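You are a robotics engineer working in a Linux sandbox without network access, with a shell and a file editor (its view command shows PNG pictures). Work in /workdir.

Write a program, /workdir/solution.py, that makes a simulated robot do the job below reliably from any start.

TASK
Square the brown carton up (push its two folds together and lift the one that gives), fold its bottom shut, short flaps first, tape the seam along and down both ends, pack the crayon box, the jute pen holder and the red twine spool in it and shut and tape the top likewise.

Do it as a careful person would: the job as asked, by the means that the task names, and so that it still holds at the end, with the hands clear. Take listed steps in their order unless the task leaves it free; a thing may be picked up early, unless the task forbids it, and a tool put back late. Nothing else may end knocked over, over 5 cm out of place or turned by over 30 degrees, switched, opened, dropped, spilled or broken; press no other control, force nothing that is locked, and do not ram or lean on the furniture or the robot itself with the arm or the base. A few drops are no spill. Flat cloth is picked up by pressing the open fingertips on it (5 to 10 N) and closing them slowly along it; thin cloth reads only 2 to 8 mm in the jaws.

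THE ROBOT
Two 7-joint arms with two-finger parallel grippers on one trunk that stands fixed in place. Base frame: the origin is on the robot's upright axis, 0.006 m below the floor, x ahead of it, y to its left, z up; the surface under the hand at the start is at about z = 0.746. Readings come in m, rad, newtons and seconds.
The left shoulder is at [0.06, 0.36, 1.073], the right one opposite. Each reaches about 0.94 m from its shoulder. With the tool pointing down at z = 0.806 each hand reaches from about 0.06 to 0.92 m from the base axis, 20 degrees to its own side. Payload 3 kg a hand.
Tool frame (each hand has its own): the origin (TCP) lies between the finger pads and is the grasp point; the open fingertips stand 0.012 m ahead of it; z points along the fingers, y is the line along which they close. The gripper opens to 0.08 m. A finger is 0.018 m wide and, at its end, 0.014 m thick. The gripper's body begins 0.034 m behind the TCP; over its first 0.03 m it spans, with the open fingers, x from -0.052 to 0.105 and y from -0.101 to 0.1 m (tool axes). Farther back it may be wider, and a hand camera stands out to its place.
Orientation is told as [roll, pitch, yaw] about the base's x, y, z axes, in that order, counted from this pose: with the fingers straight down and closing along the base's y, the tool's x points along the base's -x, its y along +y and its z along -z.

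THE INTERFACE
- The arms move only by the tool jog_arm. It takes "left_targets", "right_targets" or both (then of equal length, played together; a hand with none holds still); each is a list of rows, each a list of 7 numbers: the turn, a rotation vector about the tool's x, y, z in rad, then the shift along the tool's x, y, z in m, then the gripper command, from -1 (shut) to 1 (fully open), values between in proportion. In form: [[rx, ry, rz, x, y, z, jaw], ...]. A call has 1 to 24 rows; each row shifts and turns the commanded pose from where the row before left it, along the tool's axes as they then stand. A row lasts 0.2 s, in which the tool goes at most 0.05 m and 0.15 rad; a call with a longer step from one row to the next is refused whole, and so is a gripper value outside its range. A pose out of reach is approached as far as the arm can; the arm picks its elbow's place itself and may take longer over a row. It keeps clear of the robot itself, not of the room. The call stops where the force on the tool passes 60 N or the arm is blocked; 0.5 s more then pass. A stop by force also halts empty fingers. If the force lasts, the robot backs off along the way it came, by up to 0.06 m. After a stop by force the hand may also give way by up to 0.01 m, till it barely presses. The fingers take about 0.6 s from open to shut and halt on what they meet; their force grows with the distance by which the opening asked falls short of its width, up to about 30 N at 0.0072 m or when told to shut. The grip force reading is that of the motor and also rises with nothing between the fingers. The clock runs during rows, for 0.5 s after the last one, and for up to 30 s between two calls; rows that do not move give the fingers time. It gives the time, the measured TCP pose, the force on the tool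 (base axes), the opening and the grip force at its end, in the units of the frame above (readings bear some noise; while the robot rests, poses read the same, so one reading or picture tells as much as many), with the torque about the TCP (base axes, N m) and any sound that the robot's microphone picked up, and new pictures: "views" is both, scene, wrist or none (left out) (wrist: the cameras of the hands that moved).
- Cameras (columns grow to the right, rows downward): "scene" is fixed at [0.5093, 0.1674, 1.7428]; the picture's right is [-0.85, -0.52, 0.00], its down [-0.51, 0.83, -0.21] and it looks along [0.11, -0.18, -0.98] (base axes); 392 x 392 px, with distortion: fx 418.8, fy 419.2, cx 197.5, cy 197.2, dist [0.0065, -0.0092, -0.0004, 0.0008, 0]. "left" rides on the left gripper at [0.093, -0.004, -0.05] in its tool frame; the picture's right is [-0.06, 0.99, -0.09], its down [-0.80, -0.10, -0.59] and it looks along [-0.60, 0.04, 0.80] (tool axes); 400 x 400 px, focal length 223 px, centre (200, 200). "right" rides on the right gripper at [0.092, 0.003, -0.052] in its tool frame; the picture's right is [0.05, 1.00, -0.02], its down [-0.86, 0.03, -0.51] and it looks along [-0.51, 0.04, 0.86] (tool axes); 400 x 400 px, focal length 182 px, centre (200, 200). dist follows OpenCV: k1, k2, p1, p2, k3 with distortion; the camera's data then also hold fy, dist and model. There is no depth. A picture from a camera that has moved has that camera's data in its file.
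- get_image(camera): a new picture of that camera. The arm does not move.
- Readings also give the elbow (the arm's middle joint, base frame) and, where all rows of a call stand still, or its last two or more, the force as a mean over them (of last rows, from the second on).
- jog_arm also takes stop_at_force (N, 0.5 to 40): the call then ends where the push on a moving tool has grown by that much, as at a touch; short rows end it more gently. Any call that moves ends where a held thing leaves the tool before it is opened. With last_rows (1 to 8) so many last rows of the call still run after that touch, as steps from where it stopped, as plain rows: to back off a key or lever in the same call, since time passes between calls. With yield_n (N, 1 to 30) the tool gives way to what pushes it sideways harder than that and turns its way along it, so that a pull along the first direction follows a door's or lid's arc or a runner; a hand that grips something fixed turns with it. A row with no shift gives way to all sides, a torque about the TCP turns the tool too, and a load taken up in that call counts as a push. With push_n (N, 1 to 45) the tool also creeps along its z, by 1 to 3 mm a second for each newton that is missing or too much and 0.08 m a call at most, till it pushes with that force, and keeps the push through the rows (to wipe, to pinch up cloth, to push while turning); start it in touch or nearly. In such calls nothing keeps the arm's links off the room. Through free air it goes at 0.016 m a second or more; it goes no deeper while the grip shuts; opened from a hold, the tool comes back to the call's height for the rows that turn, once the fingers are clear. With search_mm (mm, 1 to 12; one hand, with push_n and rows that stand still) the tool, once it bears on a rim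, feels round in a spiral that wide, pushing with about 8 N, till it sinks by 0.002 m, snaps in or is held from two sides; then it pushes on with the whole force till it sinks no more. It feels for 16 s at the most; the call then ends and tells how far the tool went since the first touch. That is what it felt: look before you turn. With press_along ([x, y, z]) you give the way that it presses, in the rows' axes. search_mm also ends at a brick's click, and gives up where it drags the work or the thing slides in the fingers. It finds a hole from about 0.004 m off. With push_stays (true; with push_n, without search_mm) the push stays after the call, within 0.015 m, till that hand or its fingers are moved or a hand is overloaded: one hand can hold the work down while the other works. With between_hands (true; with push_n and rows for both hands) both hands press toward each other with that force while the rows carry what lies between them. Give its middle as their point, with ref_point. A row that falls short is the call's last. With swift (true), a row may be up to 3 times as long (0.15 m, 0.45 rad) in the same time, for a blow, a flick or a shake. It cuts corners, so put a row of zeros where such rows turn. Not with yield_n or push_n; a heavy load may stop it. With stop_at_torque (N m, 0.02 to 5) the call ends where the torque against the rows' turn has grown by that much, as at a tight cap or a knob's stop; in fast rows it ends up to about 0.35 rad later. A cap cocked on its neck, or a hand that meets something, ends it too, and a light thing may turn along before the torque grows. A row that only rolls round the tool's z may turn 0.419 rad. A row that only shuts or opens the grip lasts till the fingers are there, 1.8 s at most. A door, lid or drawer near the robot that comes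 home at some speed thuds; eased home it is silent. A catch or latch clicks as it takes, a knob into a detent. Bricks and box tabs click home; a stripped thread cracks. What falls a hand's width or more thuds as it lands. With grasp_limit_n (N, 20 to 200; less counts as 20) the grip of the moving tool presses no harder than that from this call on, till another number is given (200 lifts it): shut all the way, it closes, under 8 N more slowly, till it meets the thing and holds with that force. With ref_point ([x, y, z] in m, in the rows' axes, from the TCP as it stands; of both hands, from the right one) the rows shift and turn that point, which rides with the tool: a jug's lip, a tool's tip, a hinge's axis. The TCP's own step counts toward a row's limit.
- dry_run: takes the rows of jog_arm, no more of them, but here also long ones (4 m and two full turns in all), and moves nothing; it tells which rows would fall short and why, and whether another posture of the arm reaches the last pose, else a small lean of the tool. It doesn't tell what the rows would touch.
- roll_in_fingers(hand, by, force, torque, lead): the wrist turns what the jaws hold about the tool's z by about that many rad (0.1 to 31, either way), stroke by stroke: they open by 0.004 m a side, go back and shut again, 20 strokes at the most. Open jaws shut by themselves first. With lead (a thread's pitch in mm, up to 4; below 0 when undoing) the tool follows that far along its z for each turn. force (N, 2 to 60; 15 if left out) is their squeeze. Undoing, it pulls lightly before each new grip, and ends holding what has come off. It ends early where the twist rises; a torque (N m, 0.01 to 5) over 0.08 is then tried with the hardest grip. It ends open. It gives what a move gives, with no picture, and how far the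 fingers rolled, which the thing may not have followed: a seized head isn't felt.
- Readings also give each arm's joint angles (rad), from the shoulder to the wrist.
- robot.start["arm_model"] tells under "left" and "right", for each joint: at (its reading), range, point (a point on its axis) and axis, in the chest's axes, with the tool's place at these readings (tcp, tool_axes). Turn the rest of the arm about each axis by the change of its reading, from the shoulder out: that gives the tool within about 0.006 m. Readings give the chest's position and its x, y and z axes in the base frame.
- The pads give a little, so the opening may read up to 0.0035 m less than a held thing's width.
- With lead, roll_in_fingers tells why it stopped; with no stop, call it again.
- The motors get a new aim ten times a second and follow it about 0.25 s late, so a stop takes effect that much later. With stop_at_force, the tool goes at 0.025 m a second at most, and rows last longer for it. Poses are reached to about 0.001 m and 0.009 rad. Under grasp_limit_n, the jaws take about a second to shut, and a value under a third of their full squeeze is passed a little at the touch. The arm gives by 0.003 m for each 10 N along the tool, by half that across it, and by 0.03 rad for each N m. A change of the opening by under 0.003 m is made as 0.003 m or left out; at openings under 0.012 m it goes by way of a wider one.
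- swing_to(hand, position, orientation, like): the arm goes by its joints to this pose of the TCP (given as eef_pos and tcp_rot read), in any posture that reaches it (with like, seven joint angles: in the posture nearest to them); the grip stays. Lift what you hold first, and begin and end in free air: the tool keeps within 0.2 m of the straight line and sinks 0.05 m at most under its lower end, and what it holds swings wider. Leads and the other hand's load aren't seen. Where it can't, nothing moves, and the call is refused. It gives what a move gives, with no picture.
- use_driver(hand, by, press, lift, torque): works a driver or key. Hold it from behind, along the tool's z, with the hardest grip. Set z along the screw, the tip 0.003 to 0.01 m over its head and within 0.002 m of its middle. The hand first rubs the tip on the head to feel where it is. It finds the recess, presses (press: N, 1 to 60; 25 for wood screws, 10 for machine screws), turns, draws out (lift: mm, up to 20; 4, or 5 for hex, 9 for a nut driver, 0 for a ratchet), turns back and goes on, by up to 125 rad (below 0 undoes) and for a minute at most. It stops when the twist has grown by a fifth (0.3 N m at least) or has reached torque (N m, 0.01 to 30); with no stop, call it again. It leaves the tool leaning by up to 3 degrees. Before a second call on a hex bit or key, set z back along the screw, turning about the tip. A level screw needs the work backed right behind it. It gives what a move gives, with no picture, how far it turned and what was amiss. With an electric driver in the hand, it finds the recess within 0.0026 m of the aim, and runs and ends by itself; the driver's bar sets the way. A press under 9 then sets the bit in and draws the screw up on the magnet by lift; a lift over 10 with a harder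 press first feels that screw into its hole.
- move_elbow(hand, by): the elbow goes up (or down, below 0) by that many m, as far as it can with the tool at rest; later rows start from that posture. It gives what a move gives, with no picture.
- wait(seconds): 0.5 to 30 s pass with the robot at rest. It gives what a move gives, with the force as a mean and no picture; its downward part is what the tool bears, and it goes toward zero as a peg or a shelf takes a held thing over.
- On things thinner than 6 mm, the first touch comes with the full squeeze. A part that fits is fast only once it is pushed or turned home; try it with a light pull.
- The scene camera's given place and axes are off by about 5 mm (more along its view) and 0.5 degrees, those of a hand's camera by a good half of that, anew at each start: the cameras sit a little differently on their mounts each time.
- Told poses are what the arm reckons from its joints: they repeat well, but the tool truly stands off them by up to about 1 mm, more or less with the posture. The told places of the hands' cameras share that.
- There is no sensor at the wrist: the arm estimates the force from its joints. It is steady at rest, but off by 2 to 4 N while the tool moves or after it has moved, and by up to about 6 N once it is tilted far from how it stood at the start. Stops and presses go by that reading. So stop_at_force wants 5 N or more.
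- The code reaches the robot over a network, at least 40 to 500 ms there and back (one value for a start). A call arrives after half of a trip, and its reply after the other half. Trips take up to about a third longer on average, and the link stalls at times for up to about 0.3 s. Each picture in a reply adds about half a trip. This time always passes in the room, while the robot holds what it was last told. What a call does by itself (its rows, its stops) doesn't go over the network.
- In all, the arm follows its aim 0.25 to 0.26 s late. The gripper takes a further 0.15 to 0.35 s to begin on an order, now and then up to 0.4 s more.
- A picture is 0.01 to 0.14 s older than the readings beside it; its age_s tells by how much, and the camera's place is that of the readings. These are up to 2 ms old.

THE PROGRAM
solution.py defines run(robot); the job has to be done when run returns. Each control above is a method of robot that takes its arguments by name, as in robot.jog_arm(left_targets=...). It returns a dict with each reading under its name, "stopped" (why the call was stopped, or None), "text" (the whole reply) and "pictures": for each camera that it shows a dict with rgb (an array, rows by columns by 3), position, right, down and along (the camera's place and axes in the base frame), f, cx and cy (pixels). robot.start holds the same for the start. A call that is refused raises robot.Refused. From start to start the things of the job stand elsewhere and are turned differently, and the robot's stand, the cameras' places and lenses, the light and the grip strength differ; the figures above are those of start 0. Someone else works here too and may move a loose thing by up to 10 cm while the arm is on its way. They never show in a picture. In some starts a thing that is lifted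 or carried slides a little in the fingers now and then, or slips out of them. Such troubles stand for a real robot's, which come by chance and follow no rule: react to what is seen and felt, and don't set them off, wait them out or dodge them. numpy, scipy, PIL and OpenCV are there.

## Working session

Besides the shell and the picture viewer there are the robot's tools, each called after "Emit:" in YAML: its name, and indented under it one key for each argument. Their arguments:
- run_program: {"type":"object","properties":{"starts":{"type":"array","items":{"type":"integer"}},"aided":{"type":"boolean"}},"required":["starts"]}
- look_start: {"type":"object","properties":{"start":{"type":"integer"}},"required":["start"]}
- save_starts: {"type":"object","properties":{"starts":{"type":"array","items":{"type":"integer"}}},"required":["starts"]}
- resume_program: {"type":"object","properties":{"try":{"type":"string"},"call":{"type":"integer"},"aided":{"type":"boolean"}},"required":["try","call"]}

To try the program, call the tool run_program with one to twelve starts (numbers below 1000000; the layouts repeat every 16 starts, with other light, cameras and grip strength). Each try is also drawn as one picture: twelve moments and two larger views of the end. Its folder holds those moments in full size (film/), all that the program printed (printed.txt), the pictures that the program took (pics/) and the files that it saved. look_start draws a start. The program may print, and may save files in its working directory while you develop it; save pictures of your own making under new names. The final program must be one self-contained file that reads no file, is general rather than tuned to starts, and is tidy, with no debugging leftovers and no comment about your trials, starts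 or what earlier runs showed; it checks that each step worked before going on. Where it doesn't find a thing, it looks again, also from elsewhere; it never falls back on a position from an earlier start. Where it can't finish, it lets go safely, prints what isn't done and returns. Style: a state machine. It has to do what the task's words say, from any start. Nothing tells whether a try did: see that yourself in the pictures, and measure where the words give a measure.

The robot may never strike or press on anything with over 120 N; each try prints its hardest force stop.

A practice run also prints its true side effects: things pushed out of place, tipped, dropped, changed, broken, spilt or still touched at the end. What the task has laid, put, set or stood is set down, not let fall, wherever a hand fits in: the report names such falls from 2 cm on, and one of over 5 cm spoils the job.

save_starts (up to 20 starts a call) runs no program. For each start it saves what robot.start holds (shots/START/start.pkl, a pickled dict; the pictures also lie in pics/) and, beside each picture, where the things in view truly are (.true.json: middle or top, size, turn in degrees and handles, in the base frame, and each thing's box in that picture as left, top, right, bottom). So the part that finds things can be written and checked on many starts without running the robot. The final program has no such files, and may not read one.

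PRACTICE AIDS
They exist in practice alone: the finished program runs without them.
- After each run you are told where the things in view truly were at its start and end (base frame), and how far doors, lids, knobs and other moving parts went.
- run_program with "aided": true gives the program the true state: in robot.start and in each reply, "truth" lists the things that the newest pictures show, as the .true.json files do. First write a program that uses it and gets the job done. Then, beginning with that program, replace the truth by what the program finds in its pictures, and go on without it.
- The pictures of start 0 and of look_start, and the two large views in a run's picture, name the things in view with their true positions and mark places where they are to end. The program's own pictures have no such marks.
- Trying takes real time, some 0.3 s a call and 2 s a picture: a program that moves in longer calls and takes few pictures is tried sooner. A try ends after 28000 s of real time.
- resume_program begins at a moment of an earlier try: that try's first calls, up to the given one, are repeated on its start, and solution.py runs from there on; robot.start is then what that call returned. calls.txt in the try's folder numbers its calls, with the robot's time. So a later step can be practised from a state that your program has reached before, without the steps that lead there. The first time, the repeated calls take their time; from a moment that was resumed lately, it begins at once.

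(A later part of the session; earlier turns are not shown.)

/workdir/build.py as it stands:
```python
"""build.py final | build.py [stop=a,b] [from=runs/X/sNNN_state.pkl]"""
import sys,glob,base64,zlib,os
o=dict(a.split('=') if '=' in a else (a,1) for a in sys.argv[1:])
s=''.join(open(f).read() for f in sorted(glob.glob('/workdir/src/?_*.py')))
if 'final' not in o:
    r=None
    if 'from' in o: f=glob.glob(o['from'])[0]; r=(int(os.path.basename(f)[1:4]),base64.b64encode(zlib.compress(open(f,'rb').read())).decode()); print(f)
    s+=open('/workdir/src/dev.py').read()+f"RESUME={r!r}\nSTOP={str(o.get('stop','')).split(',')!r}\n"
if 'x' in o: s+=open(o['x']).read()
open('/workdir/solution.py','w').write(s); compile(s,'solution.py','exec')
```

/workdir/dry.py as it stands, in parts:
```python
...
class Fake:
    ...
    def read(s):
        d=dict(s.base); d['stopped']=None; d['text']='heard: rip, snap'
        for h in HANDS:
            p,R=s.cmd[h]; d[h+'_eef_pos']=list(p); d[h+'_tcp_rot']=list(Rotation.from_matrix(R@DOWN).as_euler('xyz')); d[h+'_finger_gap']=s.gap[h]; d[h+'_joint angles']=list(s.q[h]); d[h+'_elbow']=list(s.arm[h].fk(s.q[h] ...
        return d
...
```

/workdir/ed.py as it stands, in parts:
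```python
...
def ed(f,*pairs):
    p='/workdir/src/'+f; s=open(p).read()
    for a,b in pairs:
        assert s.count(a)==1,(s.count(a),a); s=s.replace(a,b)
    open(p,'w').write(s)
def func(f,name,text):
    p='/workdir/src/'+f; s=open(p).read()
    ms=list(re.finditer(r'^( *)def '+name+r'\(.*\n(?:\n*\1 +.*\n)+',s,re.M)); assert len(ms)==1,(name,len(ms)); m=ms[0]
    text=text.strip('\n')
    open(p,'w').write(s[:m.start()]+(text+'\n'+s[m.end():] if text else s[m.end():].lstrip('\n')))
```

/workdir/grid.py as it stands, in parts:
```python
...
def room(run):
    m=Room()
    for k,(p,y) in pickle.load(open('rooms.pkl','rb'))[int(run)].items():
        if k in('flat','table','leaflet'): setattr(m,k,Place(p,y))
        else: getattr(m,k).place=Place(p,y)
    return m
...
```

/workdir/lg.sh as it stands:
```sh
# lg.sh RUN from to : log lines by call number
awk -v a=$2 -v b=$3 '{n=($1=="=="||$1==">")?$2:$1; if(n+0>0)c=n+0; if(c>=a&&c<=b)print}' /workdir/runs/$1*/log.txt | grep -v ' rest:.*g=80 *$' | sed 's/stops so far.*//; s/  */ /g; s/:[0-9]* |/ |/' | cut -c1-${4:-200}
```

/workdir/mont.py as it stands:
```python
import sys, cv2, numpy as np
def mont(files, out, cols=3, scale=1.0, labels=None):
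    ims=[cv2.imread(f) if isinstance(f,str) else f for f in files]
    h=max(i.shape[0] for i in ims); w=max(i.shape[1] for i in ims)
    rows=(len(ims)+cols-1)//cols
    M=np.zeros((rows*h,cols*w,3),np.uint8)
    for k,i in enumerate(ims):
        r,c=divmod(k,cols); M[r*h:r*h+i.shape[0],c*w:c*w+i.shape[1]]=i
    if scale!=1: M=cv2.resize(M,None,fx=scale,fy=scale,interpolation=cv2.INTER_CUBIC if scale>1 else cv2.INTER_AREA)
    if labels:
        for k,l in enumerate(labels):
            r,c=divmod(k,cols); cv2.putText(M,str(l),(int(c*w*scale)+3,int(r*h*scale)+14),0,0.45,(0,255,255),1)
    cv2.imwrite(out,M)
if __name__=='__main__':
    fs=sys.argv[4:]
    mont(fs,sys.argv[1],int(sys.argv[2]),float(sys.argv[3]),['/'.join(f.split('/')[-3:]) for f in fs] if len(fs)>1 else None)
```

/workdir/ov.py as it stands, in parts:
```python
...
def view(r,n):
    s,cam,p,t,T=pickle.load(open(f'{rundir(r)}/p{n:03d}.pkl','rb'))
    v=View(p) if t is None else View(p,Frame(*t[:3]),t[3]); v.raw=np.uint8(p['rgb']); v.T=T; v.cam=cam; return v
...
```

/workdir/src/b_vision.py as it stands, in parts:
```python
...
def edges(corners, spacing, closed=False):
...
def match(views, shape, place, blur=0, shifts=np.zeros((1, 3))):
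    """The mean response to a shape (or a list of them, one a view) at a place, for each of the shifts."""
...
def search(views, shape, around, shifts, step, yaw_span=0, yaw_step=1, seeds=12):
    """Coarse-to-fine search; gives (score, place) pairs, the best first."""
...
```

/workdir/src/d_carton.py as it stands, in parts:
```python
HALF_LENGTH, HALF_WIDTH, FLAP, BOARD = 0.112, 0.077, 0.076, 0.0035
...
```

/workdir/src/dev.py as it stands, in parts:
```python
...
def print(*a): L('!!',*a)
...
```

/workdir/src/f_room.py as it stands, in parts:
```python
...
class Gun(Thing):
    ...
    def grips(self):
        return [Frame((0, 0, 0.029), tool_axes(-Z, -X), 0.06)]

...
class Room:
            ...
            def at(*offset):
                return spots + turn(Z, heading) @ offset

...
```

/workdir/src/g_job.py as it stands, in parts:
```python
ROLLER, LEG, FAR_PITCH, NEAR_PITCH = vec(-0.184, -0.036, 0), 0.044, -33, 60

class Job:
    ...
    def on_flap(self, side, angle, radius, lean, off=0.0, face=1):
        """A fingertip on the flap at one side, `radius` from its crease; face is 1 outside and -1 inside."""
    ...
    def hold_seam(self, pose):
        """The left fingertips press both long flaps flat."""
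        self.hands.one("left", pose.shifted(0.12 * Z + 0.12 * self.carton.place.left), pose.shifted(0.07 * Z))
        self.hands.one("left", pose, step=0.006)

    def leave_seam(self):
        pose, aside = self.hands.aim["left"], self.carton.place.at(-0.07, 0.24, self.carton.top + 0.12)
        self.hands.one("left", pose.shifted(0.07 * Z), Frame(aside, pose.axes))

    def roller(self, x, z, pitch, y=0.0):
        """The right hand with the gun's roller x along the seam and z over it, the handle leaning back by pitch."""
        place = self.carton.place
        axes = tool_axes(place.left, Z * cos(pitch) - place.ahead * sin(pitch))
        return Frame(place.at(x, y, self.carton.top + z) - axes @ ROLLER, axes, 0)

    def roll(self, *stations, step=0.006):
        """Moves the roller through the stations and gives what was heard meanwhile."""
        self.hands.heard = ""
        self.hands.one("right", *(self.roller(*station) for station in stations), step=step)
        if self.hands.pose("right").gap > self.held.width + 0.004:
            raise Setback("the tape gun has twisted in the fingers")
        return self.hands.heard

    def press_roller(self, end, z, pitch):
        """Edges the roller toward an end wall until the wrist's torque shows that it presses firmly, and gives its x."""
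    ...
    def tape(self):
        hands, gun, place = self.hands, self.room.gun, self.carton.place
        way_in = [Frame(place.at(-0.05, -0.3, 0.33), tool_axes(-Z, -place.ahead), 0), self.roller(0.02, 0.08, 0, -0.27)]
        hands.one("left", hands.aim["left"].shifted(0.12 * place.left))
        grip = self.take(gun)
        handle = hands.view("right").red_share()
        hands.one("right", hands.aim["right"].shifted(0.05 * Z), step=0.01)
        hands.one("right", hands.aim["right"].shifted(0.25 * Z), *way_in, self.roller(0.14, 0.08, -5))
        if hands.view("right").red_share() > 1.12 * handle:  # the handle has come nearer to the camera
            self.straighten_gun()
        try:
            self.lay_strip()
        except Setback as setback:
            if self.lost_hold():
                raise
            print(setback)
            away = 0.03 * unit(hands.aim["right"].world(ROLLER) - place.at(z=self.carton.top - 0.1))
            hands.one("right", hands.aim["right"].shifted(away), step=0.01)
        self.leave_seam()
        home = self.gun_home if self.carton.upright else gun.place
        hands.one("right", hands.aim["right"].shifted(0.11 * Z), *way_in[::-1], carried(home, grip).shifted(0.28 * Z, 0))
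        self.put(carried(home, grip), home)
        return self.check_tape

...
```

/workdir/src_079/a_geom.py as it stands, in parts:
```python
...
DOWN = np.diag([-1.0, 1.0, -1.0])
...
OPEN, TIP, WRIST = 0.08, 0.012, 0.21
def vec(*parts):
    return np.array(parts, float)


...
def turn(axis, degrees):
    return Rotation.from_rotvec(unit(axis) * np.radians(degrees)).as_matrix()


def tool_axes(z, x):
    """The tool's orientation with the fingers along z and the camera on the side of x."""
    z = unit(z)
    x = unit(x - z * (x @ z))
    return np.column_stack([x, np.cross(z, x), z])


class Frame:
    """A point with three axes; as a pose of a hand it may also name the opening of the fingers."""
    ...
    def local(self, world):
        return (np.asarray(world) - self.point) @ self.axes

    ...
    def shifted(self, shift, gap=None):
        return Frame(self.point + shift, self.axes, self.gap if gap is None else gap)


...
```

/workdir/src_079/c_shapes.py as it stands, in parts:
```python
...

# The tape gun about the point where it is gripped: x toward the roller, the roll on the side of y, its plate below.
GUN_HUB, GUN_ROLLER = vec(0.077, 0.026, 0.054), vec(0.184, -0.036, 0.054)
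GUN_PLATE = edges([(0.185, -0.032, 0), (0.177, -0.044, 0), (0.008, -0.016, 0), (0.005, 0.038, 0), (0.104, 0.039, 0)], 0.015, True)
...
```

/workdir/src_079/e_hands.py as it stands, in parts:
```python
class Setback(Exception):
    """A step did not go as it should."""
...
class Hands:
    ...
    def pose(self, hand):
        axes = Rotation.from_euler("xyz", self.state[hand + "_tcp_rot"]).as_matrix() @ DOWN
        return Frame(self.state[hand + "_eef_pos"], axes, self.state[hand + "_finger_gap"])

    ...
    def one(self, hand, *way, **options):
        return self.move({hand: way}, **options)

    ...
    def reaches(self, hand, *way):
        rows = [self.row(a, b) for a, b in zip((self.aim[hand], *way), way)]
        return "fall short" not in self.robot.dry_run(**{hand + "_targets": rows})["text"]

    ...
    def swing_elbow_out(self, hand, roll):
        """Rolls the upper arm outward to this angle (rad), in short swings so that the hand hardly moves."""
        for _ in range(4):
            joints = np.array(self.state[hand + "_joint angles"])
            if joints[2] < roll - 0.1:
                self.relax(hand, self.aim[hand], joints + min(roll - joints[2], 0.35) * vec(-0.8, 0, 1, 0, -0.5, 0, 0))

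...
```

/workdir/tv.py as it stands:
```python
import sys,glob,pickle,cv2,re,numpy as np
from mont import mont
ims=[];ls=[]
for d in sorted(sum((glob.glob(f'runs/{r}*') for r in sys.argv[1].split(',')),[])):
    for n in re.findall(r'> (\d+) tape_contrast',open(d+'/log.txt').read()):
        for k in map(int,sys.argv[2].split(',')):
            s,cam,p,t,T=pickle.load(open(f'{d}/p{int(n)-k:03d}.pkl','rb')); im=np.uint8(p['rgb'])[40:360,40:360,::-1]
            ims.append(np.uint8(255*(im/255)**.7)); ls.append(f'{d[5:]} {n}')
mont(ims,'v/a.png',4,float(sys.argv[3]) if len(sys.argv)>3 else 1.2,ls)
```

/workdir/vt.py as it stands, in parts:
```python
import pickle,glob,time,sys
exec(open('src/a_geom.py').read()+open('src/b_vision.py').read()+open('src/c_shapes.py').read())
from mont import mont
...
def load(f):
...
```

```bash
cd /workdir; bash lg.sh 085_start51 125 172 150 | sed 's/gun:.*//'; grep -c . runs/085_start51/log.txt;  grep snap runs/085_start51/log.txt | sed 's/gun:.*//; s/  */ /g' | cut -c1-110; python3 tv.py 085_start51 6 1.1
```

```text
 125 push_at | r 841,-27,1012 F=0,-1,-3 g=22 T=-0.48 
 126 push_at | r 837,-27,1011 F=1,-1,-3 g=22 T=-0.36 
 127 push_at | r 835,-27,1011 F=1,-1,-3 g=22 T=-0.50 
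 128 push_at | r 833,-26,1012 F=1,-1,-2 g=22 T=-0.42 
 129 push_at | r 831,-26,1011 F=2,-2,-2 g=22 T=-0.47 
 130 push_at | r 829,-26,1012 F=4,-2,-2 g=22 T=-0.78 
 131 push_at | r 829,-27,1012 F=5,-2,-2 g=22 T=-0.81 rip 
 132 push_at | r 829,-27,1012 F=5,-2,-2 g=22 T=-0.82 
 133 push_at | r 828,-26,1012 F=5,-2,-2 g=22 T=-0.77 
 134 push_at | r 826,-26,1012 F=5,-2,-3 g=22 T=-0.80 
 135 push_at | r 825,-26,1012 F=6,-1,-2 g=22 T=-0.76 
 136 push_at | r 825,-26,1013 F=6,-2,-2 g=22 T=-0.86 
 137 push_at | r 824,-26,1012 F=6,-1,-1 g=22 T=-0.88 
 138 <genexpr> | r 823,-25,1035 F=5,0,-3 g=23 T=-0.91 rip 
 139 lay_strip | r 823,-26,1050 F=5,0,-4 g=23 T=-1.20 
 141 lay_strip | r 757,-15,1100 e=1,0,4 r=1 F=4,-1,8 g=22 T=0.28 riprip 
 142 lay_strip | r 662,-1,1118 e=1,1,6 r=1 F=3,-1,11 g=22 T=-0.06 rip, rip 
 143 leave_seam | l 546,258,1042 F=0,-1,0 g=80 
 145 lay_strip | r 354,44,1062 F=2,-1,4 g=22 T=-0.83 rip, rip, rip, riprip, rip, rip 
 146 hold_seam | l 622,11,999 F=-2,2,0 g=60 
 147 hold_seam | l 622,10,935 e=0,-1,7 r=0 F=-5,2,16 g=60 
 148 lay_strip | r 313,50,1059 F=2,-2,-3 g=22 T=0.21 
 149 push_at | r 311,50,1036 F=1,-2,-2 g=22 T=0.04 
 150 push_at | r 315,49,1036 F=1,-2,-2 g=22 T=-0.00 
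 151 push_at | r 317,49,1036 F=0,0,-2 g=22 T=0.08 
 152 push_at | r 318,49,1036 F=-1,0,-3 g=22 T=0.28 
 153 push_at | r 320,48,1036 F=-2,1,-3 g=22 T=0.43 
 154 push_at | r 321,48,1036 F=-2,1,-3 g=22 T=0.37 
 155 push_at | r 322,48,1036 F=-2,0,-2 g=22 T=0.45 
 156 push_at | r 322,48,1036 F=-2,0,-2 g=22 T=0.42 
 157 push_at | r 324,48,1036 F=-2,0,-3 g=22 T=0.37 
 158 push_at | r 324,48,1036 F=-1,-1,-2 g=23 T=0.50 
 159 push_at | r 325,48,1035 F=-1,0,-2 g=23 T=0.50 
 160 push_at | r 326,47,1035 F=-1,0,-3 g=23 T=0.52 
 161 lay_strip | r 327,48,999 F=-3,1,-3 g=23 T=0.44 
 162 lay_strip | r 389,38,1046 F=-2,0,-1 g=24 T=0.37 snap 
 163 lay_strip | r 355,43,1046 F=2,-2,-3 g=22 T=-0.10 
 164 leave_seam | l 546,256,1041 F=-2,0,0 g=60 
 166 tape | r 743,-336,1047 F=1,-1,-2 g=22 T=0.02 
 167 put | r 743,-336,786 F=-1,0,0 g=22 T=0.10 
 168 put | r 743,-335,770 e=1,0,6 r=0 F=1,1,-1 g=22 T=0.03 row 8 (right hand): changed by as much as was asked; the com 
 169 put | r 743,-335,770 F=0,1,1 g=36 
 170 put | r 745,-336,970 F=3,-1,2 g=36 
== 170 check_tape t=371 BB=90 FB=90 LB=90 RB=92 FT=1 LW=87
 171 unwind | r 744,-335,969 F=2,1,3 g=36 
721
 162 lay_strip:1503 | r 389,38,1046 F=-2,0,-1 g=24 T=0.37 snap 
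 233 lay_strip:1495 | r 762,-10,1101 e=0,1,5 r=1 F=2,0,5 g=22 T=0.23 snap, rip 
 260 lay_strip:1503 | r 394,29,1045 F=-2,-1,-3 g=24 T=0.56 snap 
 465 lay_strip:1495 | r 763,-15,1028 e=1,1,6 r=1 F=4,0,6 g=22 T=0.27 snap, rip 
 485 lay_strip:1503 | r 388,37,972 F=-4,-1,-2 g=23 T=0.39 snap 
 551 push_at:1471 | r 826,-25,938 F=4,1,-3 g=23 T=-0.79 snap, rip 
 556 <genexpr>:1492 | r 821,-23,962 F=4,-1,-2 g=23 T=-0.78 snap, rip, snap, rip 
 559 lay_strip:1495 | r 758,-14,1026 e=1,1,4 r=1 F=1,-2,6 g=22 T=0.44 snap, riprip 
 580 lay_strip:1503 | r 389,36,973 F=-4,-1,-2 g=23 T=0.60 snap 
 672 lay_strip:1503 | r 389,37,973 F=-3,0,-3 g=23 T=0.46 snap 
 740 push_at:1471 | r 830,-26,937 F=6,1,-3 g=23 T=-0.96 snap, rip 
 742 <genexpr>:1492 | r 828,-25,960 F=4,0,-4 g=23 T=-0.86 snap, rip, snap, rip 
 745 lay_strip:1495 | r 764,-16,1027 e=1,0,5 r=1 F=3,-1,9 g=22 T=0.47 snap, rip 
 765 lay_strip:1503 | r 394,33,972 F=-4,-1,-4 g=23 T=0.29 snap 
```

View /workdir/v/a.png

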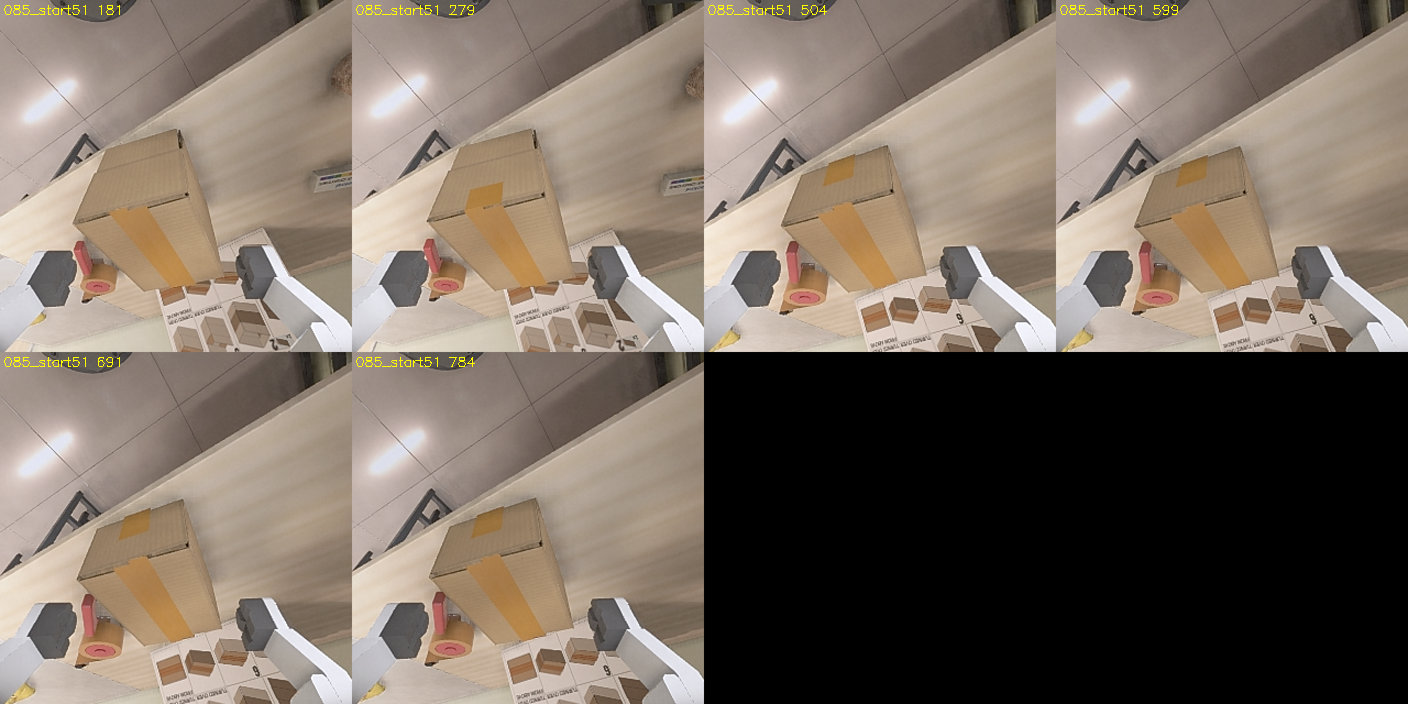

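```bash
cd /workdir && cat > legs.py <<'EOF'
import glob,re,sys
for d in sorted(sum((glob.glob(f'runs/{p}*') for p in sys.argv[1:]),[])):
    L=[l for l in open(d+'/log.txt')]; o=[]; i=0
    while i<len(L):
        if ' push_at' in L[i]:
            j=i
            while ' push_at' in L[j]: j+=1
            T=[float(re.search(r'T=(\S+)',l)[1]) for l in L[i:j] if 'T=' in l]
            o.append(f"{T[-1]-sum(T[:2])/2:+.2f}g{re.search(r'g=.(.)',L[j-1])[1]}"+'p'*any('rip' in l for l in L[i:j])+'r'*L[j].count('rip')); i=j
        i+=1
    print(d[5:].replace('start',''),*o)
EOF
python3 legs.py 082 085; ls runs/085_start51/*_tape.pkl
```

```text
082_36 -0.77g2pr +0.76g2prr -0.80g2pr +0.71g2prr
082_37 -0.92g2pr +0.72g2prr -0.86g2pr +0.70g2prr
082_38 -0.77g2pr +0.76g2prr -0.85g2pr +0.76g2prr
082_39 -0.76g2pr +0.65g2prr -0.77g2pr +0.69g2prr
082_42 -0.80g2pr +0.75g2prr -0.78g2pr +0.76g2prr
082_43 -0.58g2 -0.55g2 -0.62g2 -0.61g2
082_45 -0.81g2pr +0.82g2prr -0.83g2pr +0.71g2prr
082_46 -0.73g2pr +0.73g2prr -0.91g2pr +0.81g2prr -0.61g2pr +0.85g2prr -0.78g2pr +0.78g2prr -0.80g2pr +0.64g2prr
082_47 -0.85g2pr +0.63g2prr -0.79g2pr +0.82g2prr
082_48 -0.80g2pr +0.71g2prr -0.93g2pr +0.82g2prr
082_56 -0.79g2pr +0.70g2prr
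082_57 -0.62g2pr +0.68g2prr -0.98g2pr +0.75g2prr
085_49 -0.76g2pr +0.70g2prr -0.76g2pr +0.70g2prr
085_50 -0.78g2pr +0.84g2prr -0.78g2pr +0.76g2prr
085_51 -0.46g2pr +0.50g3r -0.70g2p +0.37g4pr -0.70g2p +0.57g3r -0.73g3p +0.35g3r -0.58g2p +0.25g2r -0.69g3p +0.31g3r
085_52 -0.64g2pr +0.44g3prr -0.73g2pr +0.46g3prr
085_53 -0.88g2pr +0.86g2prr -0.97g2pr +0.70g2prr
085_54 -0.59g2pr +0.39g3prr -0.72g2pr +0.47g2prr
085_55 -0.85g2pr +0.67g2prr -0.76g2pr +0.76g2prr
085_58 -0.81g2pr +0.70g2prr -0.85g2pr +0.73g2prr
085_59 -0.82g2pr +0.30g3prr -0.69g3pr +0.69g2prr
085_60 -0.65g2pr +0.75g2prr -0.90g2pr +0.84g2prr
085_72 -0.84g2pr +0.66g2prr -0.81g2pr +0.72g2prr
085_88 -0.79g2pr +0.77g2prr -0.58g2pr +0.69g2prr
runs/085_start51/s104_tape.pkl
runs/085_start51/s170_check_tape.pkl
runs/085_start51/s197_tape.pkl
runs/085_start51/s268_check_tape.pkl
runs/085_start51/s431_tape.pkl
runs/085_start51/s493_check_tape.pkl
runs/085_start51/s520_tape.pkl
runs/085_start51/s588_check_tape.pkl
runs/085_start51/s615_tape.pkl
runs/085_start51/s680_check_tape.pkl
runs/085_start51/s707_tape.pkl
runs/085_start51/s773_check_tape.pkl
```

```bash
cd /workdir && python3 - <<'EOF'
from ed import *
func('g_job.py','roll','''
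    def roll(self, *stations, step=0.006):
        self.hands.one("right", *(self.roller(*station) for station in stations), step=step)
        if self.hands.pose("right").gap > self.held.width + 0.004:
            raise Setback("the tape gun has twisted in the fingers")
''')
func('g_job.py','lay_strip','''
    def lay_leg(self, end, first, last, pitch):
        """Rolls tape along an end wall from one height to another, and gives the roller's x and the pitch.

        If no tape is heard to run, it is done again with the gun pointing more squarely at the wall, so that it can
        press harder before it pries the fingers open."""
        for pitch in pitch - end * np.array([0, 9, 18]):
            self.hands.heard = ""
            x = self.press_roller(end, first, pitch)
            self.roll((x, last, pitch))
            if self.hands.heard.count("rip") > 1 or not self.hands.reaches("right", self.roller(end * 0.132, first, pitch - end * 9)):
                break
        return x, pitch

    def lay_strip(self):
        """Lays tape up the far end, along the seam and down the near end, and cuts it by tipping the blade in.

        The roller passes clear of the two edges, as it would catch on them."""
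        place = self.carton.place
        self.hands.swing_elbow_out("right", 0.65 + 2.7 * place.local(self.room.SHOULDERS["right"])[1])
        self.hold_seam(Frame(place.at(-0.07, 0, self.carton.top + 0.002), tool_axes(-Z, -place.ahead), OPEN))
        self.roll((0.138, -LEG, -23), step=0.02)
        x, pitch = self.lay_leg(1, -LEG, -0.005, FAR_PITCH)
        self.roll((x + 0.004, 0, pitch), (x + 0.002, 0.018, -20), (x - 0.017, 0.018, -15), (x - 0.018, 0.007, -15), step=0.004)
        self.roll((0.08, 0.007, 0), (0.045, 0.007, 0))
        self.leave_seam()
        self.roll((-0.095, 0.007, 10), (-0.1, 0.007, 55), step=0.008)
        self.hold_seam(self.on_flap(1, 90, FLAP, 30, -0.008).shifted(0.04 * place.ahead))
        self.roll((-0.108, 0.007, 55), (-0.112, 0.015, 55), (-0.13, 0.015, 60), step=0.003)
        x, _ = self.lay_leg(-1, -0.008, -LEG, NEAR_PITCH)
        self.hands.heard = ""
        self.roll((x, -LEG, 56), (x, -LEG, 46), (x, -LEG, 36))
        if "snap" not in self.hands.heard:
            self.roll((x + 0.003, -LEG, 28))
        self.carton.shut = True
        self.roll((-0.15, -LEG, 36))
''')
ed('g_job.py',("vec(-0.184, -0.036, 0), 0.044, -33, 60","vec(GUN_GRIP - GUN_ROLLER[0], GUN_ROLLER[1], 0), 0.044, -36, 66"))
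ed('c_shapes.py',("# The tape gun about the point where it is gripped: x","# The tape gun about a point of its handle: x"),
("GUN_HUB, GUN_ROLLER = vec(0.077, 0.026, 0.054), vec(0.184, -0.036, 0.054)","GUN_GRIP, GUN_HUB, GUN_ROLLER = 0.008, vec(0.077, 0.026, 0.054), vec(0.184, -0.036, 0.054)"))
ed('f_room.py',("[Frame((0, 0, 0.029), tool_axes","[Frame((GUN_GRIP, 0, 0.029), tool_axes"))
EOF
python3 build.py from=runs/085_start51/s104_tape.pkl stop=tip_on_end,recover; bash dryall.sh | grep -o '# [0-9]* \|tape [^;]*;' | tr '\n' ' '
```

```text
runs/085_start51/s104_tape.pkl
# 0  # 1  # 2  # 3  # 4  # 5  tape rq4=-2@lay_leg:7; # 6  tape rq4=-1@lay_leg:7; # 7  # 8  tape rleaf=-29@lay_leg:7; # 9  tape lwall=-165@tape:3 lsill=-88@leave_seam:2 rq5=-4@lay_leg:7; # 10  # 11  # 12  # 13  # 14  # 15  
```

Emit:
resume_program:
  try: "085_start51"
  call: 104

```text
start 51: the program ran to its end; ended at 382 s after 68 calls; force stops 0; side effects: none; picture: runs/086_start51/film.png
truly, at the start (base frame, m): brown carton middle [0.631, 0.188, 0.739], turned -56.0 degrees; crayon box middle [0.754, 0.366, 0.748], turned -105.0 degrees; brown carton inside top [0.592, 0.161, 0.815], turned -56.0 degrees; jute pen holder middle [0.522, 0.391, 0.77], turned -63.0 degrees; red twine spool middle [0.594, 0.473, 0.758], turned 173.0 degrees; brown carton back bottom flap middle [0.64, 0.012, 0.748], turned to 0.0 degrees (shut 90.0, open 0.0); brown carton right bottom flap middle [0.663, -0.014, 0.741], turned to -0.0 degrees (shut 90.0, open 0.0); brown carton back wall middle [0.715, 0.064, 0.748], turned to 178.0 degrees (shut 90.0, open 0.0); brown carton right wall middle [0.735, 0.035, 0.741], turned to 2.0 degrees (shut 90.0, open 0.0); brown carton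 front bottom flap middle [0.555, 0.136, 0.739], turned to 0.0 degrees (shut 90.0, open 0.0); brown carton back top flap middle [0.791, 0.116, 0.748], turned to 0.0 degrees (shut 90.0, open 0.0); brown carton left bottom flap middle [0.539, 0.167, 0.745], turned to 0.0 degrees (shut 90.0, open 0.0); red tape gun middle [0.72, -0.248, 0.766], turned -38.0 degrees; brown carton left wall middle [0.611, 0.217, 0.745], turned to 2.0 degrees (shut 90.0, open 0.0); brown carton front top flap middle [0.706, 0.239, 0.739], turned to 0.0 degrees (shut 90.0, open 0.0); carton leaflet middle [0.999, -0.005, 0.869], turned -78.0 degrees
truly, at the end (base frame, m): brown carton middle [0.594, 0.085, 0.866], turned 173.0 degrees; crayon box middle [0.754, 0.366, 0.748], turned -105.0 degrees; brown carton inside top [0.584, 0.009, 0.913], turned 173.0 degrees; jute pen holder middle [0.522, 0.391, 0.77], turned -63.0 degrees; red twine spool middle [0.594, 0.473, 0.758], turned 173.0 degrees; brown carton right bottom flap middle [0.508, 0.016, 0.914], turned to 91.5 degrees (shut 90.0, open 0.0); brown carton back bottom flap middle [0.573, -0.029, 0.919], turned to 90.3 degrees (shut 90.0, open 0.0); brown carton front bottom flap middle [0.589, 0.047, 0.919], turned to 90.3 degrees (shut 90.0, open 0.0); brown carton back wall middle [0.569, -0.067, 0.866], turned to 92.6 degrees (shut 90.0, open 0.0); brown carton right wall middle [0.47, 0.022, 0.866], turned to 87.4 degrees (shut 90.0, open 0.0); brown carton left bottom flap middle [0.654, 0.002, 0.915], turned to 90.0 degrees (shut 90.0, open 0.0); brown carton right top flap middle [0.47, 0.023, 0.778], turned to -0.0 degrees (shut 90.0, open 0.0); brown carton left wall middle [0.692, -0.005, 0.866], turned to 87.4 degrees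 (shut 90.0, open 0.0); brown carton back top flap middle [0.569, -0.067, 0.774], turned to -0.1 degrees (shut 90.0, open 0.0); brown carton front top flap middle [0.594, 0.084, 0.774], turned to 0.9 degrees (shut 90.0, open 0.0)
truly, parts that move: brown carton back bottom flap turns from 90 (shut) to 0 (open) degrees: 0 at the start, -0.1 to 90.3 on the way, 90.3 at the end; brown carton right bottom flap turns from 90 (shut) to 0 (open) degrees: -0 at the start, -0 to 172 on the way, 91.5 at the end; brown carton back wall turns from 90 (shut) to 0 (open) degrees: 178 at the start, 85.1 to 178 on the way, 92.6 at the end; brown carton right wall turns from 90 (shut) to 0 (open) degrees: 2 at the start, 2 to 94.9 on the way, 87.4 at the end; brown carton front bottom flap turns from 90 (shut) to 0 (open) degrees: 0 at the start, 0 to 90.3 on the way, 90.3 at the end; brown carton back top flap turns from 90 (shut) to 0 (open) degrees: 0 at the start, -0.1 to 0.7 on the way, -0.1 at the end; brown carton left bottom flap turns from 90 (shut) to 0 (open) degrees: 0 at the start, 0 to 159.1 on the way, 90 at the end; brown carton left wall turns from 90 (shut) to 0 (open) degrees: 2 at the start, 2 to 94.9 on the way, 87.4 at the end
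```

```bash
cd /workdir && bash lg.sh 086_start51 110 250 150 | sed 's/gun:.*//'
```

```text
 110 approach | r 750,-339,816 F=1,0,2 g=60 
 > 111 find tape gun 0.66 743,-335,737/-29.6
 > 111 find tape gun 0.66 743,-335,737/-29.6
 > 111 polish 743,-336,737/-29.9 []
 112 take | r 750,-340,767 F=2,-1,4 g=60 
 113 take | r 750,-340,767 F=2,-1,4 g=22 T=0.02 
 > 114 red_share 0.193
 115 tape | r 749,-339,817 F=1,0,-4 g=22 T=0.04 
 117 tape | r 770,-18,1173 F=0,-3,-3 g=22 T=-0.18 
 > 118 red_share 0.460
 119 straighten_gun | l 643,186,1075 F=-2,3,1 g=20 T=-0.21 | r 616,5,1177 F=2,-2,-4 g=22 T=-0.13 
 120 straighten_gun | l 622,48,1075 F=0,4,1 g=20 T=-0.18 
 121 straighten_gun | l 642,185,1075 F=-1,1,1 g=20 T=-0.23 | r 770,-18,1173 F=0,0,-3 g=22 T=-0.40 
 122 hold_seam | l 511,19,992 F=0,1,0 g=80 
 123 hold_seam | l 513,18,932 e=1,-2,9 r=1 F=-2,1,19 g=79 
 124 lay_strip | r 818,-25,1025 F=2,-1,-2 g=22 T=-0.41 
 125 push_at | r 842,-28,998 F=0,0,-3 g=22 T=-0.31 
 126 push_at | r 838,-27,998 F=0,0,-3 g=22 T=-0.36 
 127 push_at | r 836,-27,998 F=0,0,-4 g=22 T=-0.31 
 128 push_at | r 834,-27,998 F=0,0,-4 g=22 T=-0.48 
 129 push_at | r 833,-27,998 F=3,-1,-2 g=22 T=-0.67 
 130 push_at | r 832,-27,998 F=4,-2,-2 g=22 T=-0.77 
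 131 push_at | r 832,-27,999 F=6,-2,-2 g=22 T=-0.99 rip 
 132 lay_leg | r 830,-27,1037 F=4,-1,-4 g=22 T=-1.03 rip 
 134 lay_strip | r 761,-16,1093 e=0,1,5 r=1 F=3,-1,8 g=22 T=0.17 rip 
 135 lay_strip | r 661,-2,1109 e=0,0,5 r=1 F=3,-1,8 g=22 T=0.05 rip, rip 
 136 leave_seam | l 546,258,1042 F=0,-2,-1 g=80 
 138 lay_strip | r 359,42,1059 F=2,-1,1 g=22 T=-0.56 rip, rip, rip, riprip, rip, rip 
 139 hold_seam | l 622,11,998 F=-2,2,1 g=60 
 140 hold_seam | l 622,10,935 e=0,-1,7 r=0 F=-5,3,15 g=60 
 141 lay_strip | r 319,48,1056 F=1,-1,-3 g=22 T=-0.01 
 142 push_at | r 305,50,1018 F=0,-2,-2 g=22 T=-0.15 
 143 push_at | r 308,49,1018 F=-1,-1,-2 g=22 T=-0.08 
 144 push_at | r 311,49,1018 F=-1,0,-2 g=22 T=0.17 
 145 push_at | r 311,49,1018 F=-1,0,-2 g=22 T=0.21 
 146 push_at | r 312,49,1018 F=-2,0,-2 g=22 T=0.24 
 147 push_at | r 313,49,1018 F=-3,0,-2 g=22 T=0.33 rip 
 148 push_at | r 314,49,1018 F=-3,0,-1 g=22 T=0.31 
 149 push_at | r 314,49,1018 F=-3,0,-1 g=22 T=0.30 
 150 push_at | r 316,49,1018 F=-3,0,-2 g=22 T=0.30 
 151 push_at | r 317,49,1018 F=-2,0,-2 g=22 T=0.36 
 152 lay_leg | r 317,48,982 F=-3,0,-4 g=22 T=0.37 rip, rip 
 153 lay_strip | r 388,38,1041 F=0,0,-3 g=23 T=0.32 snap 
 154 lay_strip | r 358,42,1041 F=2,0,-3 g=22 T=0.00 
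 155 leave_seam | l 546,257,1041 F=0,-1,2 g=60 
 157 tape | r 749,-340,1044 F=1,-1,-3 g=22 T=-0.12 
 158 put | r 748,-340,786 F=1,0,-3 g=22 T=0.00 
 159 put | r 749,-339,768 e=-1,0,4 r=0 F=0,-1,0 g=22 T=-0.08 row 8 (right hand): changed by as much as was asked; the com 
 160 put | r 748,-339,768 F=1,0,3 g=36 
 161 put | r 748,-340,967 F=2,-1,1 g=36 
== 161 check_tape t=361 
 162 unwind | r 749,-340,968 F=0,0,2 g=36 
 > 172 fitted 0.35 along 581,10,737/-7.5 (90, 90, 90, 90) skew 2 moved 1,0
 > 172 tape_contrast 42,38,42,43,43,44,45,47,47,47,55,52,52,27,28
== 172 tip_on_end t=381 
!! Not done: packing the crayon box, packing the twine spool, packing the pen holder, shutting and taping the top
== end 172 
```

```bash
cd /workdir && cat > t.py <<'EOF'
from ov import *
import re
ims=[];ls=[]
E=np.vstack([edges([(-0.02,s*0.0115,0.037),(-0.08,s*0.0115,0.037)],0.004) for s in(-1,1)])
def sc(r,n):
    s,cam,p,t,T=pickle.load(open(f'runs/{r}/p{n:03d}.pkl','rb')); v=view(r,n); tool=Frame(*t[:3]); gx=.008 if r>='086' else 0
    S=[]
    for a in range(-6,17,2):
        ax=tool.axes@turn(Y,a)@DOWN; g=Frame(tool.point-ax@vec(gx,0,.029),ax)
        S.append(match([v],E,g,1,np.outer(np.arange(-4,5)*.0005,tool.axes[:,1])).max())
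    return v,np.array(S)
for d in sorted(glob.glob('runs/08[456]_*')):
    r=d[5:]; o=r
    for n,x in re.findall(r'> (\d+) red_share (\S+)',open(d+'/log.txt').read())[:5]:
        v,S=sc(r,int(n)); o+=f' | {x[1:4]} {S.argmax()*2-6}:{S.max():.2f}'
        if len(ims)<12 and float(x)>.3 and r not in ls: ims.append(v.raw[:,:,::-1]); ls.append(r)
    print(o)
mont(ims,'v/a.png',6,.5,ls)
EOF
python3 t.py
```

```text
084_start43 | .20 0:0.60 | .58 -4:0.17
085_start49 | .16 -2:0.62 | .16 0:0.61 | .18 -2:0.68 | .17 0:0.65 | .16 -2:0.64
085_start50 | .18 0:0.68 | .19 0:0.62 | .19 0:0.66 | .19 0:0.66 | .19 -2:0.60
085_start51 | .19 0:0.69 | .46 6:0.26 | .19 0:0.67 | .46 6:0.26 | .19 0:0.67
085_start52 | .16 0:0.58 | .47 -4:0.19 | .16 -2:0.57 | .47 -6:0.20
085_start53 | .12 -2:0.63 | .11 -2:0.75 | .12 -2:0.64 | .11 -2:0.75
085_start54 | .15 -2:0.59 | .50 -6:0.22 | .15 -2:0.60 | .49 -4:0.21
085_start55 | .18 0:0.63 | .18 -2:0.71 | .18 -2:0.64 | .18 -2:0.71
085_start58 | .16 0:0.61 | .18 -2:0.68 | .16 0:0.63 | .18 0:0.73
085_start59 | .22 0:0.63 | .59 0:0.13 | .22 0:0.60 | .59 0:0.12
085_start60 | .15 -2:0.66 | .15 -2:0.68 | .15 -2:0.63 | .15 -2:0.68
085_start72 | .17 -2:0.64 | .17 -2:0.71 | .17 0:0.60 | .17 -2:0.72
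085_start88 | .16 -2:0.62 | .16 -2:0.77 | .17 -2:0.63 | .16 -2:0.72
086_start51 | .19 0:0.72 | .46 6:0.26
```

View /workdir/v/a.png

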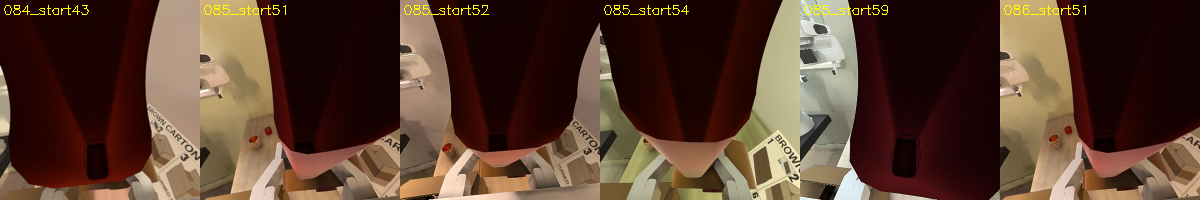

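```bash
cd /workdir && sed -i 's/> 1.12 \* handle/> 1.2 * handle/' src/g_job.py && python3 build.py && rm -rf src_086 && cp -r src src_086
```

```text
(no output)
```

Emit:
run_program:
  starts: [69,70,73,104,76,71,78,61,63,64,67,89]
  aided: true

```text
start 69: the program ran to its end; ended at 849 s after 418 calls; force stops 0; side effects: none; picture: runs/087_start69/film.png
truly, at the start (base frame, m): brown carton middle [0.632, -0.045, 0.744], turned -71.0 degrees; crayon box middle [0.731, 0.229, 0.754], turned -50.0 degrees; brown carton inside top [0.587, -0.06, 0.821], turned -71.0 degrees; jute pen holder middle [0.574, 0.219, 0.777], turned 55.0 degrees; red twine spool middle [0.576, 0.343, 0.763], turned 98.0 degrees; brown carton back bottom flap middle [0.594, -0.216, 0.753], turned to 0.0 degrees (shut 90.0, open 0.0); brown carton back wall middle [0.68, -0.187, 0.753], turned to 178.0 degrees (shut 90.0, open 0.0); brown carton front bottom flap middle [0.545, -0.075, 0.744], turned to 0.0 degrees (shut 90.0, open 0.0); red tape gun middle [0.603, -0.435, 0.771], turned 40.0 degrees; brown carton left bottom flap middle [0.538, -0.04, 0.751], turned to 0.0 degrees (shut 90.0, open 0.0); brown carton back top flap middle [0.767, -0.157, 0.753], turned to 0.0 degrees (shut 90.0, open 0.0); brown carton left wall middle [0.621, -0.012, 0.751], turned to 2.0 degrees (shut 90.0, open 0.0); brown carton front top flap middle [0.718, -0.016, 0.744], turned to 0.0 degrees (shut 90.0, open 0.0); brown carton left top flap middle [0.703, 0.016, 0.751], turned to 0.0 degrees (shut 90.0, open 0.0); carton leaflet middle [0.921, -0.099, 0.875], turned -82.0 degrees
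truly, at the end (base frame, m): brown carton middle [0.539, 0.073, 0.797], turned -4.0 degrees; brown carton left top flap middle [0.463, 0.002, 0.846], turned to 90.4 degrees (shut 90.0, open 0.0); brown carton front top flap middle [0.536, 0.035, 0.85], turned to 90.4 degrees (shut 90.0, open 0.0); brown carton back top flap middle [0.537, -0.043, 0.85], turned to 90.3 degrees (shut 90.0, open 0.0); brown carton left wall middle [0.425, 0.003, 0.797], turned to 87.5 degrees (shut 90.0, open 0.0); brown carton back wall middle [0.535, -0.081, 0.797], turned to 92.5 degrees (shut 90.0, open 0.0); brown carton right top flap middle [0.61, -0.011, 0.846], turned to 91.3 degrees (shut 90.0, open 0.0); brown carton right wall middle [0.648, -0.012, 0.797], turned to 87.5 degrees (shut 90.0, open 0.0)
truly, parts that move: brown carton back bottom flap turns from 90 (shut) to 0 (open) degrees: 0 at the start, 0 to 90.3 on the way, 90 at the end; brown carton back wall turns from 90 (shut) to 0 (open) degrees: 178 at the start, 85 to 178 on the way, 92.5 at the end; brown carton front bottom flap turns from 90 (shut) to 0 (open) degrees: 0 at the start, 0 to 90.4 on the way, 90 at the end; brown carton left bottom flap turns from 90 (shut) to 0 (open) degrees: 0 at the start, 0 to 171.7 on the way, 89.7 at the end; brown carton back top flap turns from 90 (shut) to 0 (open) degrees: 0 at the start, -96.8 to 90.3 on the way, 90.3 at the end; brown carton left wall turns from 90 (shut) to 0 (open) degrees: 2 at the start, 2 to 95 on the way, 87.5 at the end; brown carton front top flap turns from 90 (shut) to 0 (open) degrees: 0 at the start, -97.7 to 90.4 on the way, 90.4 at the end; brown carton left top flap turns from 90 (shut) to 0 (open) degrees: 0 at the start, 0 to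 169.6 on the way, 90.4 at the end

start 70: the program ran to its end; ended at 846 s after 428 calls; force stops 0; side effects: none; picture: runs/087_start70/film.png
truly, at the start (base frame, m): brown carton middle [0.53, 0.077, 0.734], turned -85.0 degrees; crayon box middle [0.688, 0.298, 0.743], turned 52.0 degrees; brown carton inside top [0.483, 0.073, 0.811], turned -85.0 degrees; jute pen holder middle [0.452, 0.323, 0.766], turned 172.0 degrees; red twine spool middle [0.508, 0.383, 0.753], turned 142.0 degrees; brown carton back wall middle [0.543, -0.072, 0.743], turned to 178.0 degrees (shut 90.0, open 0.0); brown carton back top flap middle [0.634, -0.065, 0.743], turned to 0.0 degrees (shut 90.0, open 0.0); brown carton right wall middle [0.546, -0.108, 0.736], turned to 2.0 degrees (shut 90.0, open 0.0); brown carton right top flap middle [0.633, -0.1, 0.736], turned to -0.0 degrees (shut 90.0, open 0.0); brown carton back bottom flap middle [0.452, -0.08, 0.743], turned to 0.0 degrees (shut 90.0, open 0.0); brown carton right bottom flap middle [0.459, -0.115, 0.736], turned to -0.0 degrees (shut 90.0, open 0.0); brown carton front top flap middle [0.621, 0.085, 0.734], turned to 0.0 degrees (shut 90.0, open 0.0); brown carton left wall middle [0.527, 0.112, 0.74], turned to 2.0 degrees (shut 90.0, open 0.0); brown carton left top flap middle [0.614, 0.119, 0.74], turned to 0.0 degrees (shut 90.0, open 0.0); brown carton front bottom flap middle [0.439, 0.069, 0.734], turned to 0.0 degrees (shut 90.0, open 0.0); brown carton left bottom flap middle [0.44, 0.105, 0.74], turned to 0.0 degrees (shut 90.0, open 0.0)
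truly, at the end (base frame, m): brown carton middle [0.508, 0.091, 0.787], turned -6.0 degrees; brown carton left top flap middle [0.429, 0.024, 0.835], turned to 91.2 degrees (shut 90.0, open 0.0); brown carton front top flap middle [0.503, 0.053, 0.84], turned to 90.4 degrees (shut 90.0, open 0.0); brown carton back top flap middle [0.501, -0.025, 0.84], turned to 90.3 degrees (shut 90.0, open 0.0); brown carton left wall middle [0.391, 0.026, 0.787], turned to 87.5 degrees (shut 90.0, open 0.0); brown carton back wall middle [0.497, -0.062, 0.787], turned to 92.5 degrees (shut 90.0, open 0.0); brown carton right top flap middle [0.576, 0.005, 0.835], turned to 92.0 degrees (shut 90.0, open 0.0); brown carton right wall middle [0.614, 0.002, 0.787], turned to 87.5 degrees (shut 90.0, open 0.0); red tape gun middle [0.532, -0.307, 0.761], turned -36.0 degrees
truly, parts that move: brown carton back wall turns from 90 (shut) to 0 (open) degrees: 178 at the start, 85.4 to 178 on the way, 92.5 at the end; brown carton back top flap turns from 90 (shut) to 0 (open) degrees: 0 at the start, -97.8 to 90.4 on the way, 90.3 at the end; brown carton right wall turns from 90 (shut) to 0 (open) degrees: 2 at the start, 2 to 94.6 on the way, 87.5 at the end; brown carton right top flap turns from 90 (shut) to 0 (open) degrees: -0 at the start, -0 to 172 on the way, 92 at the end; brown carton back bottom flap turns from 90 (shut) to 0 (open) degrees: 0 at the start, -0.1 to 90.3 on the way, 90 at the end; brown carton right bottom flap turns from 90 (shut) to 0 (open) degrees: -0 at the start, -0 to 170.7 on the way, 89.7 at the end; brown carton front top flap turns from 90 (shut) to 0 (open) degrees: 0 at the start, -97.5 to 90.4 on the way, 90.4 at the end; brown carton left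 wall turns from 90 (shut) to 0 (open) degrees: 2 at the start, 2 to 94.6 on the way, 87.5 at the end

start 73: the program ran to its end; ended at 789 s after 412 calls; force stops 0; side effects: none; picture: runs/087_start73/film.png
truly, at the start (base frame, m): brown carton middle [0.494, -0.051, 0.743], turned -87.0 degrees; crayon box middle [0.675, 0.24, 0.754], turned -153.0 degrees; brown carton inside top [0.447, -0.053, 0.82], turned -87.0 degrees; jute pen holder middle [0.54, 0.223, 0.777], turned 162.0 degrees; red twine spool middle [0.486, 0.124, 0.763], turned -13.0 degrees; brown carton back top flap middle [0.594, -0.195, 0.752], turned to 0.0 degrees (shut 90.0, open 0.0); brown carton back wall middle [0.503, -0.2, 0.752], turned to 178.0 degrees (shut 90.0, open 0.0); carton leaflet middle [0.833, -0.125, 0.874], turned -95.0 degrees; brown carton front top flap middle [0.585, -0.045, 0.743], turned to 0.0 degrees (shut 90.0, open 0.0); brown carton back bottom flap middle [0.412, -0.206, 0.752], turned to 0.0 degrees (shut 90.0, open 0.0); red tape gun middle [0.536, -0.422, 0.77], turned 64.0 degrees; brown carton left top flap middle [0.579, -0.01, 0.75], turned to 0.0 degrees (shut 90.0, open 0.0); brown carton left wall middle [0.492, -0.016, 0.75], turned to 2.0 degrees (shut 90.0, open 0.0); brown carton front bottom flap middle [0.403, -0.056, 0.743], turned to 0.0 degrees (shut 90.0, open 0.0); brown carton left bottom flap middle [0.405, -0.021, 0.75], turned to 0.0 degrees (shut 90.0, open 0.0)
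truly, at the end (base frame, m): brown carton middle [0.465, 0.117, 0.796], turned -4.0 degrees; brown carton left top flap middle [0.39, 0.047, 0.845], turned to 90.6 degrees (shut 90.0, open 0.0); brown carton front top flap middle [0.463, 0.079, 0.849], turned to 90.4 degrees (shut 90.0, open 0.0); brown carton back top flap middle [0.463, 0.001, 0.849], turned to 90.3 degrees (shut 90.0, open 0.0); brown carton left wall middle [0.351, 0.048, 0.796], turned to 87.5 degrees (shut 90.0, open 0.0); brown carton back wall middle [0.461, -0.037, 0.796], turned to 92.5 degrees (shut 90.0, open 0.0)
truly, parts that move: brown carton back top flap turns from 90 (shut) to 0 (open) degrees: 0 at the start, -97.9 to 90.4 on the way, 90.3 at the end; brown carton back wall turns from 90 (shut) to 0 (open) degrees: 178 at the start, 84.3 to 178 on the way, 92.5 at the end; brown carton front top flap turns from 90 (shut) to 0 (open) degrees: 0 at the start, -97.6 to 90.4 on the way, 90.4 at the end; brown carton back bottom flap turns from 90 (shut) to 0 (open) degrees: 0 at the start, -1.6 to 90.3 on the way, 90 at the end; brown carton left top flap turns from 90 (shut) to 0 (open) degrees: 0 at the start, 0 to 170.7 on the way, 90.6 at the end; brown carton left wall turns from 90 (shut) to 0 (open) degrees: 2 at the start, 2 to 95.7 on the way, 87.5 at the end; brown carton front bottom flap turns from 90 (shut) to 0 (open) degrees: 0 at the start, -1.7 to 90.3 on the way, 90 at the end; brown carton left bottom flap turns from 90 (shut) to 0 (open) degrees: 0 at the start, 0 to 170.5 on the way, 89.7 at the end

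start 104: the program ran to its end; ended at 794 s after 405 calls; force stops 0; side effects: none; picture: runs/087_start104/film.png
truly, at the start (base frame, m): crayon box middle [0.751, -0.341, 0.742], turned -10.0 degrees; brown carton inside top [0.458, -0.413, 0.81], turned -132.0 degrees; jute pen holder middle [0.569, -0.279, 0.765], turned 153.0 degrees; red twine spool middle [0.693, -0.146, 0.753], turned 11.0 degrees; brown carton back bottom flap middle [0.324, -0.494, 0.742], turned to 0.0 degrees (shut 90.0, open 0.0); brown carton front bottom flap middle [0.425, -0.383, 0.733], turned to 0.0 degrees (shut 90.0, open 0.0); brown carton left bottom flap middle [0.451, -0.36, 0.739], turned to 0.0 degrees (shut 90.0, open 0.0); brown carton back wall middle [0.392, -0.556, 0.742], turned to 178.0 degrees (shut 90.0, open 0.0); brown carton right bottom flap middle [0.304, -0.523, 0.735], turned to -0.0 degrees (shut 90.0, open 0.0); brown carton left wall middle [0.516, -0.419, 0.739], turned to 2.0 degrees (shut 90.0, open 0.0); brown carton right wall middle [0.368, -0.582, 0.735], turned to 2.0 degrees (shut 90.0, open 0.0); brown carton back top flap middle [0.46, -0.617, 0.742], turned to 0.0 degrees (shut 90.0, open 0.0); brown carton left top flap middle [0.581, -0.477, 0.739], turned to 0.0 degrees (shut 90.0, open 0.0); brown carton front top flap middle [0.56, -0.506, 0.733], turned to 0.0 degrees (shut 90.0, open 0.0); brown carton right top flap middle [0.433, -0.64, 0.735], turned to -0.0 degrees (shut 90.0, open 0.0)
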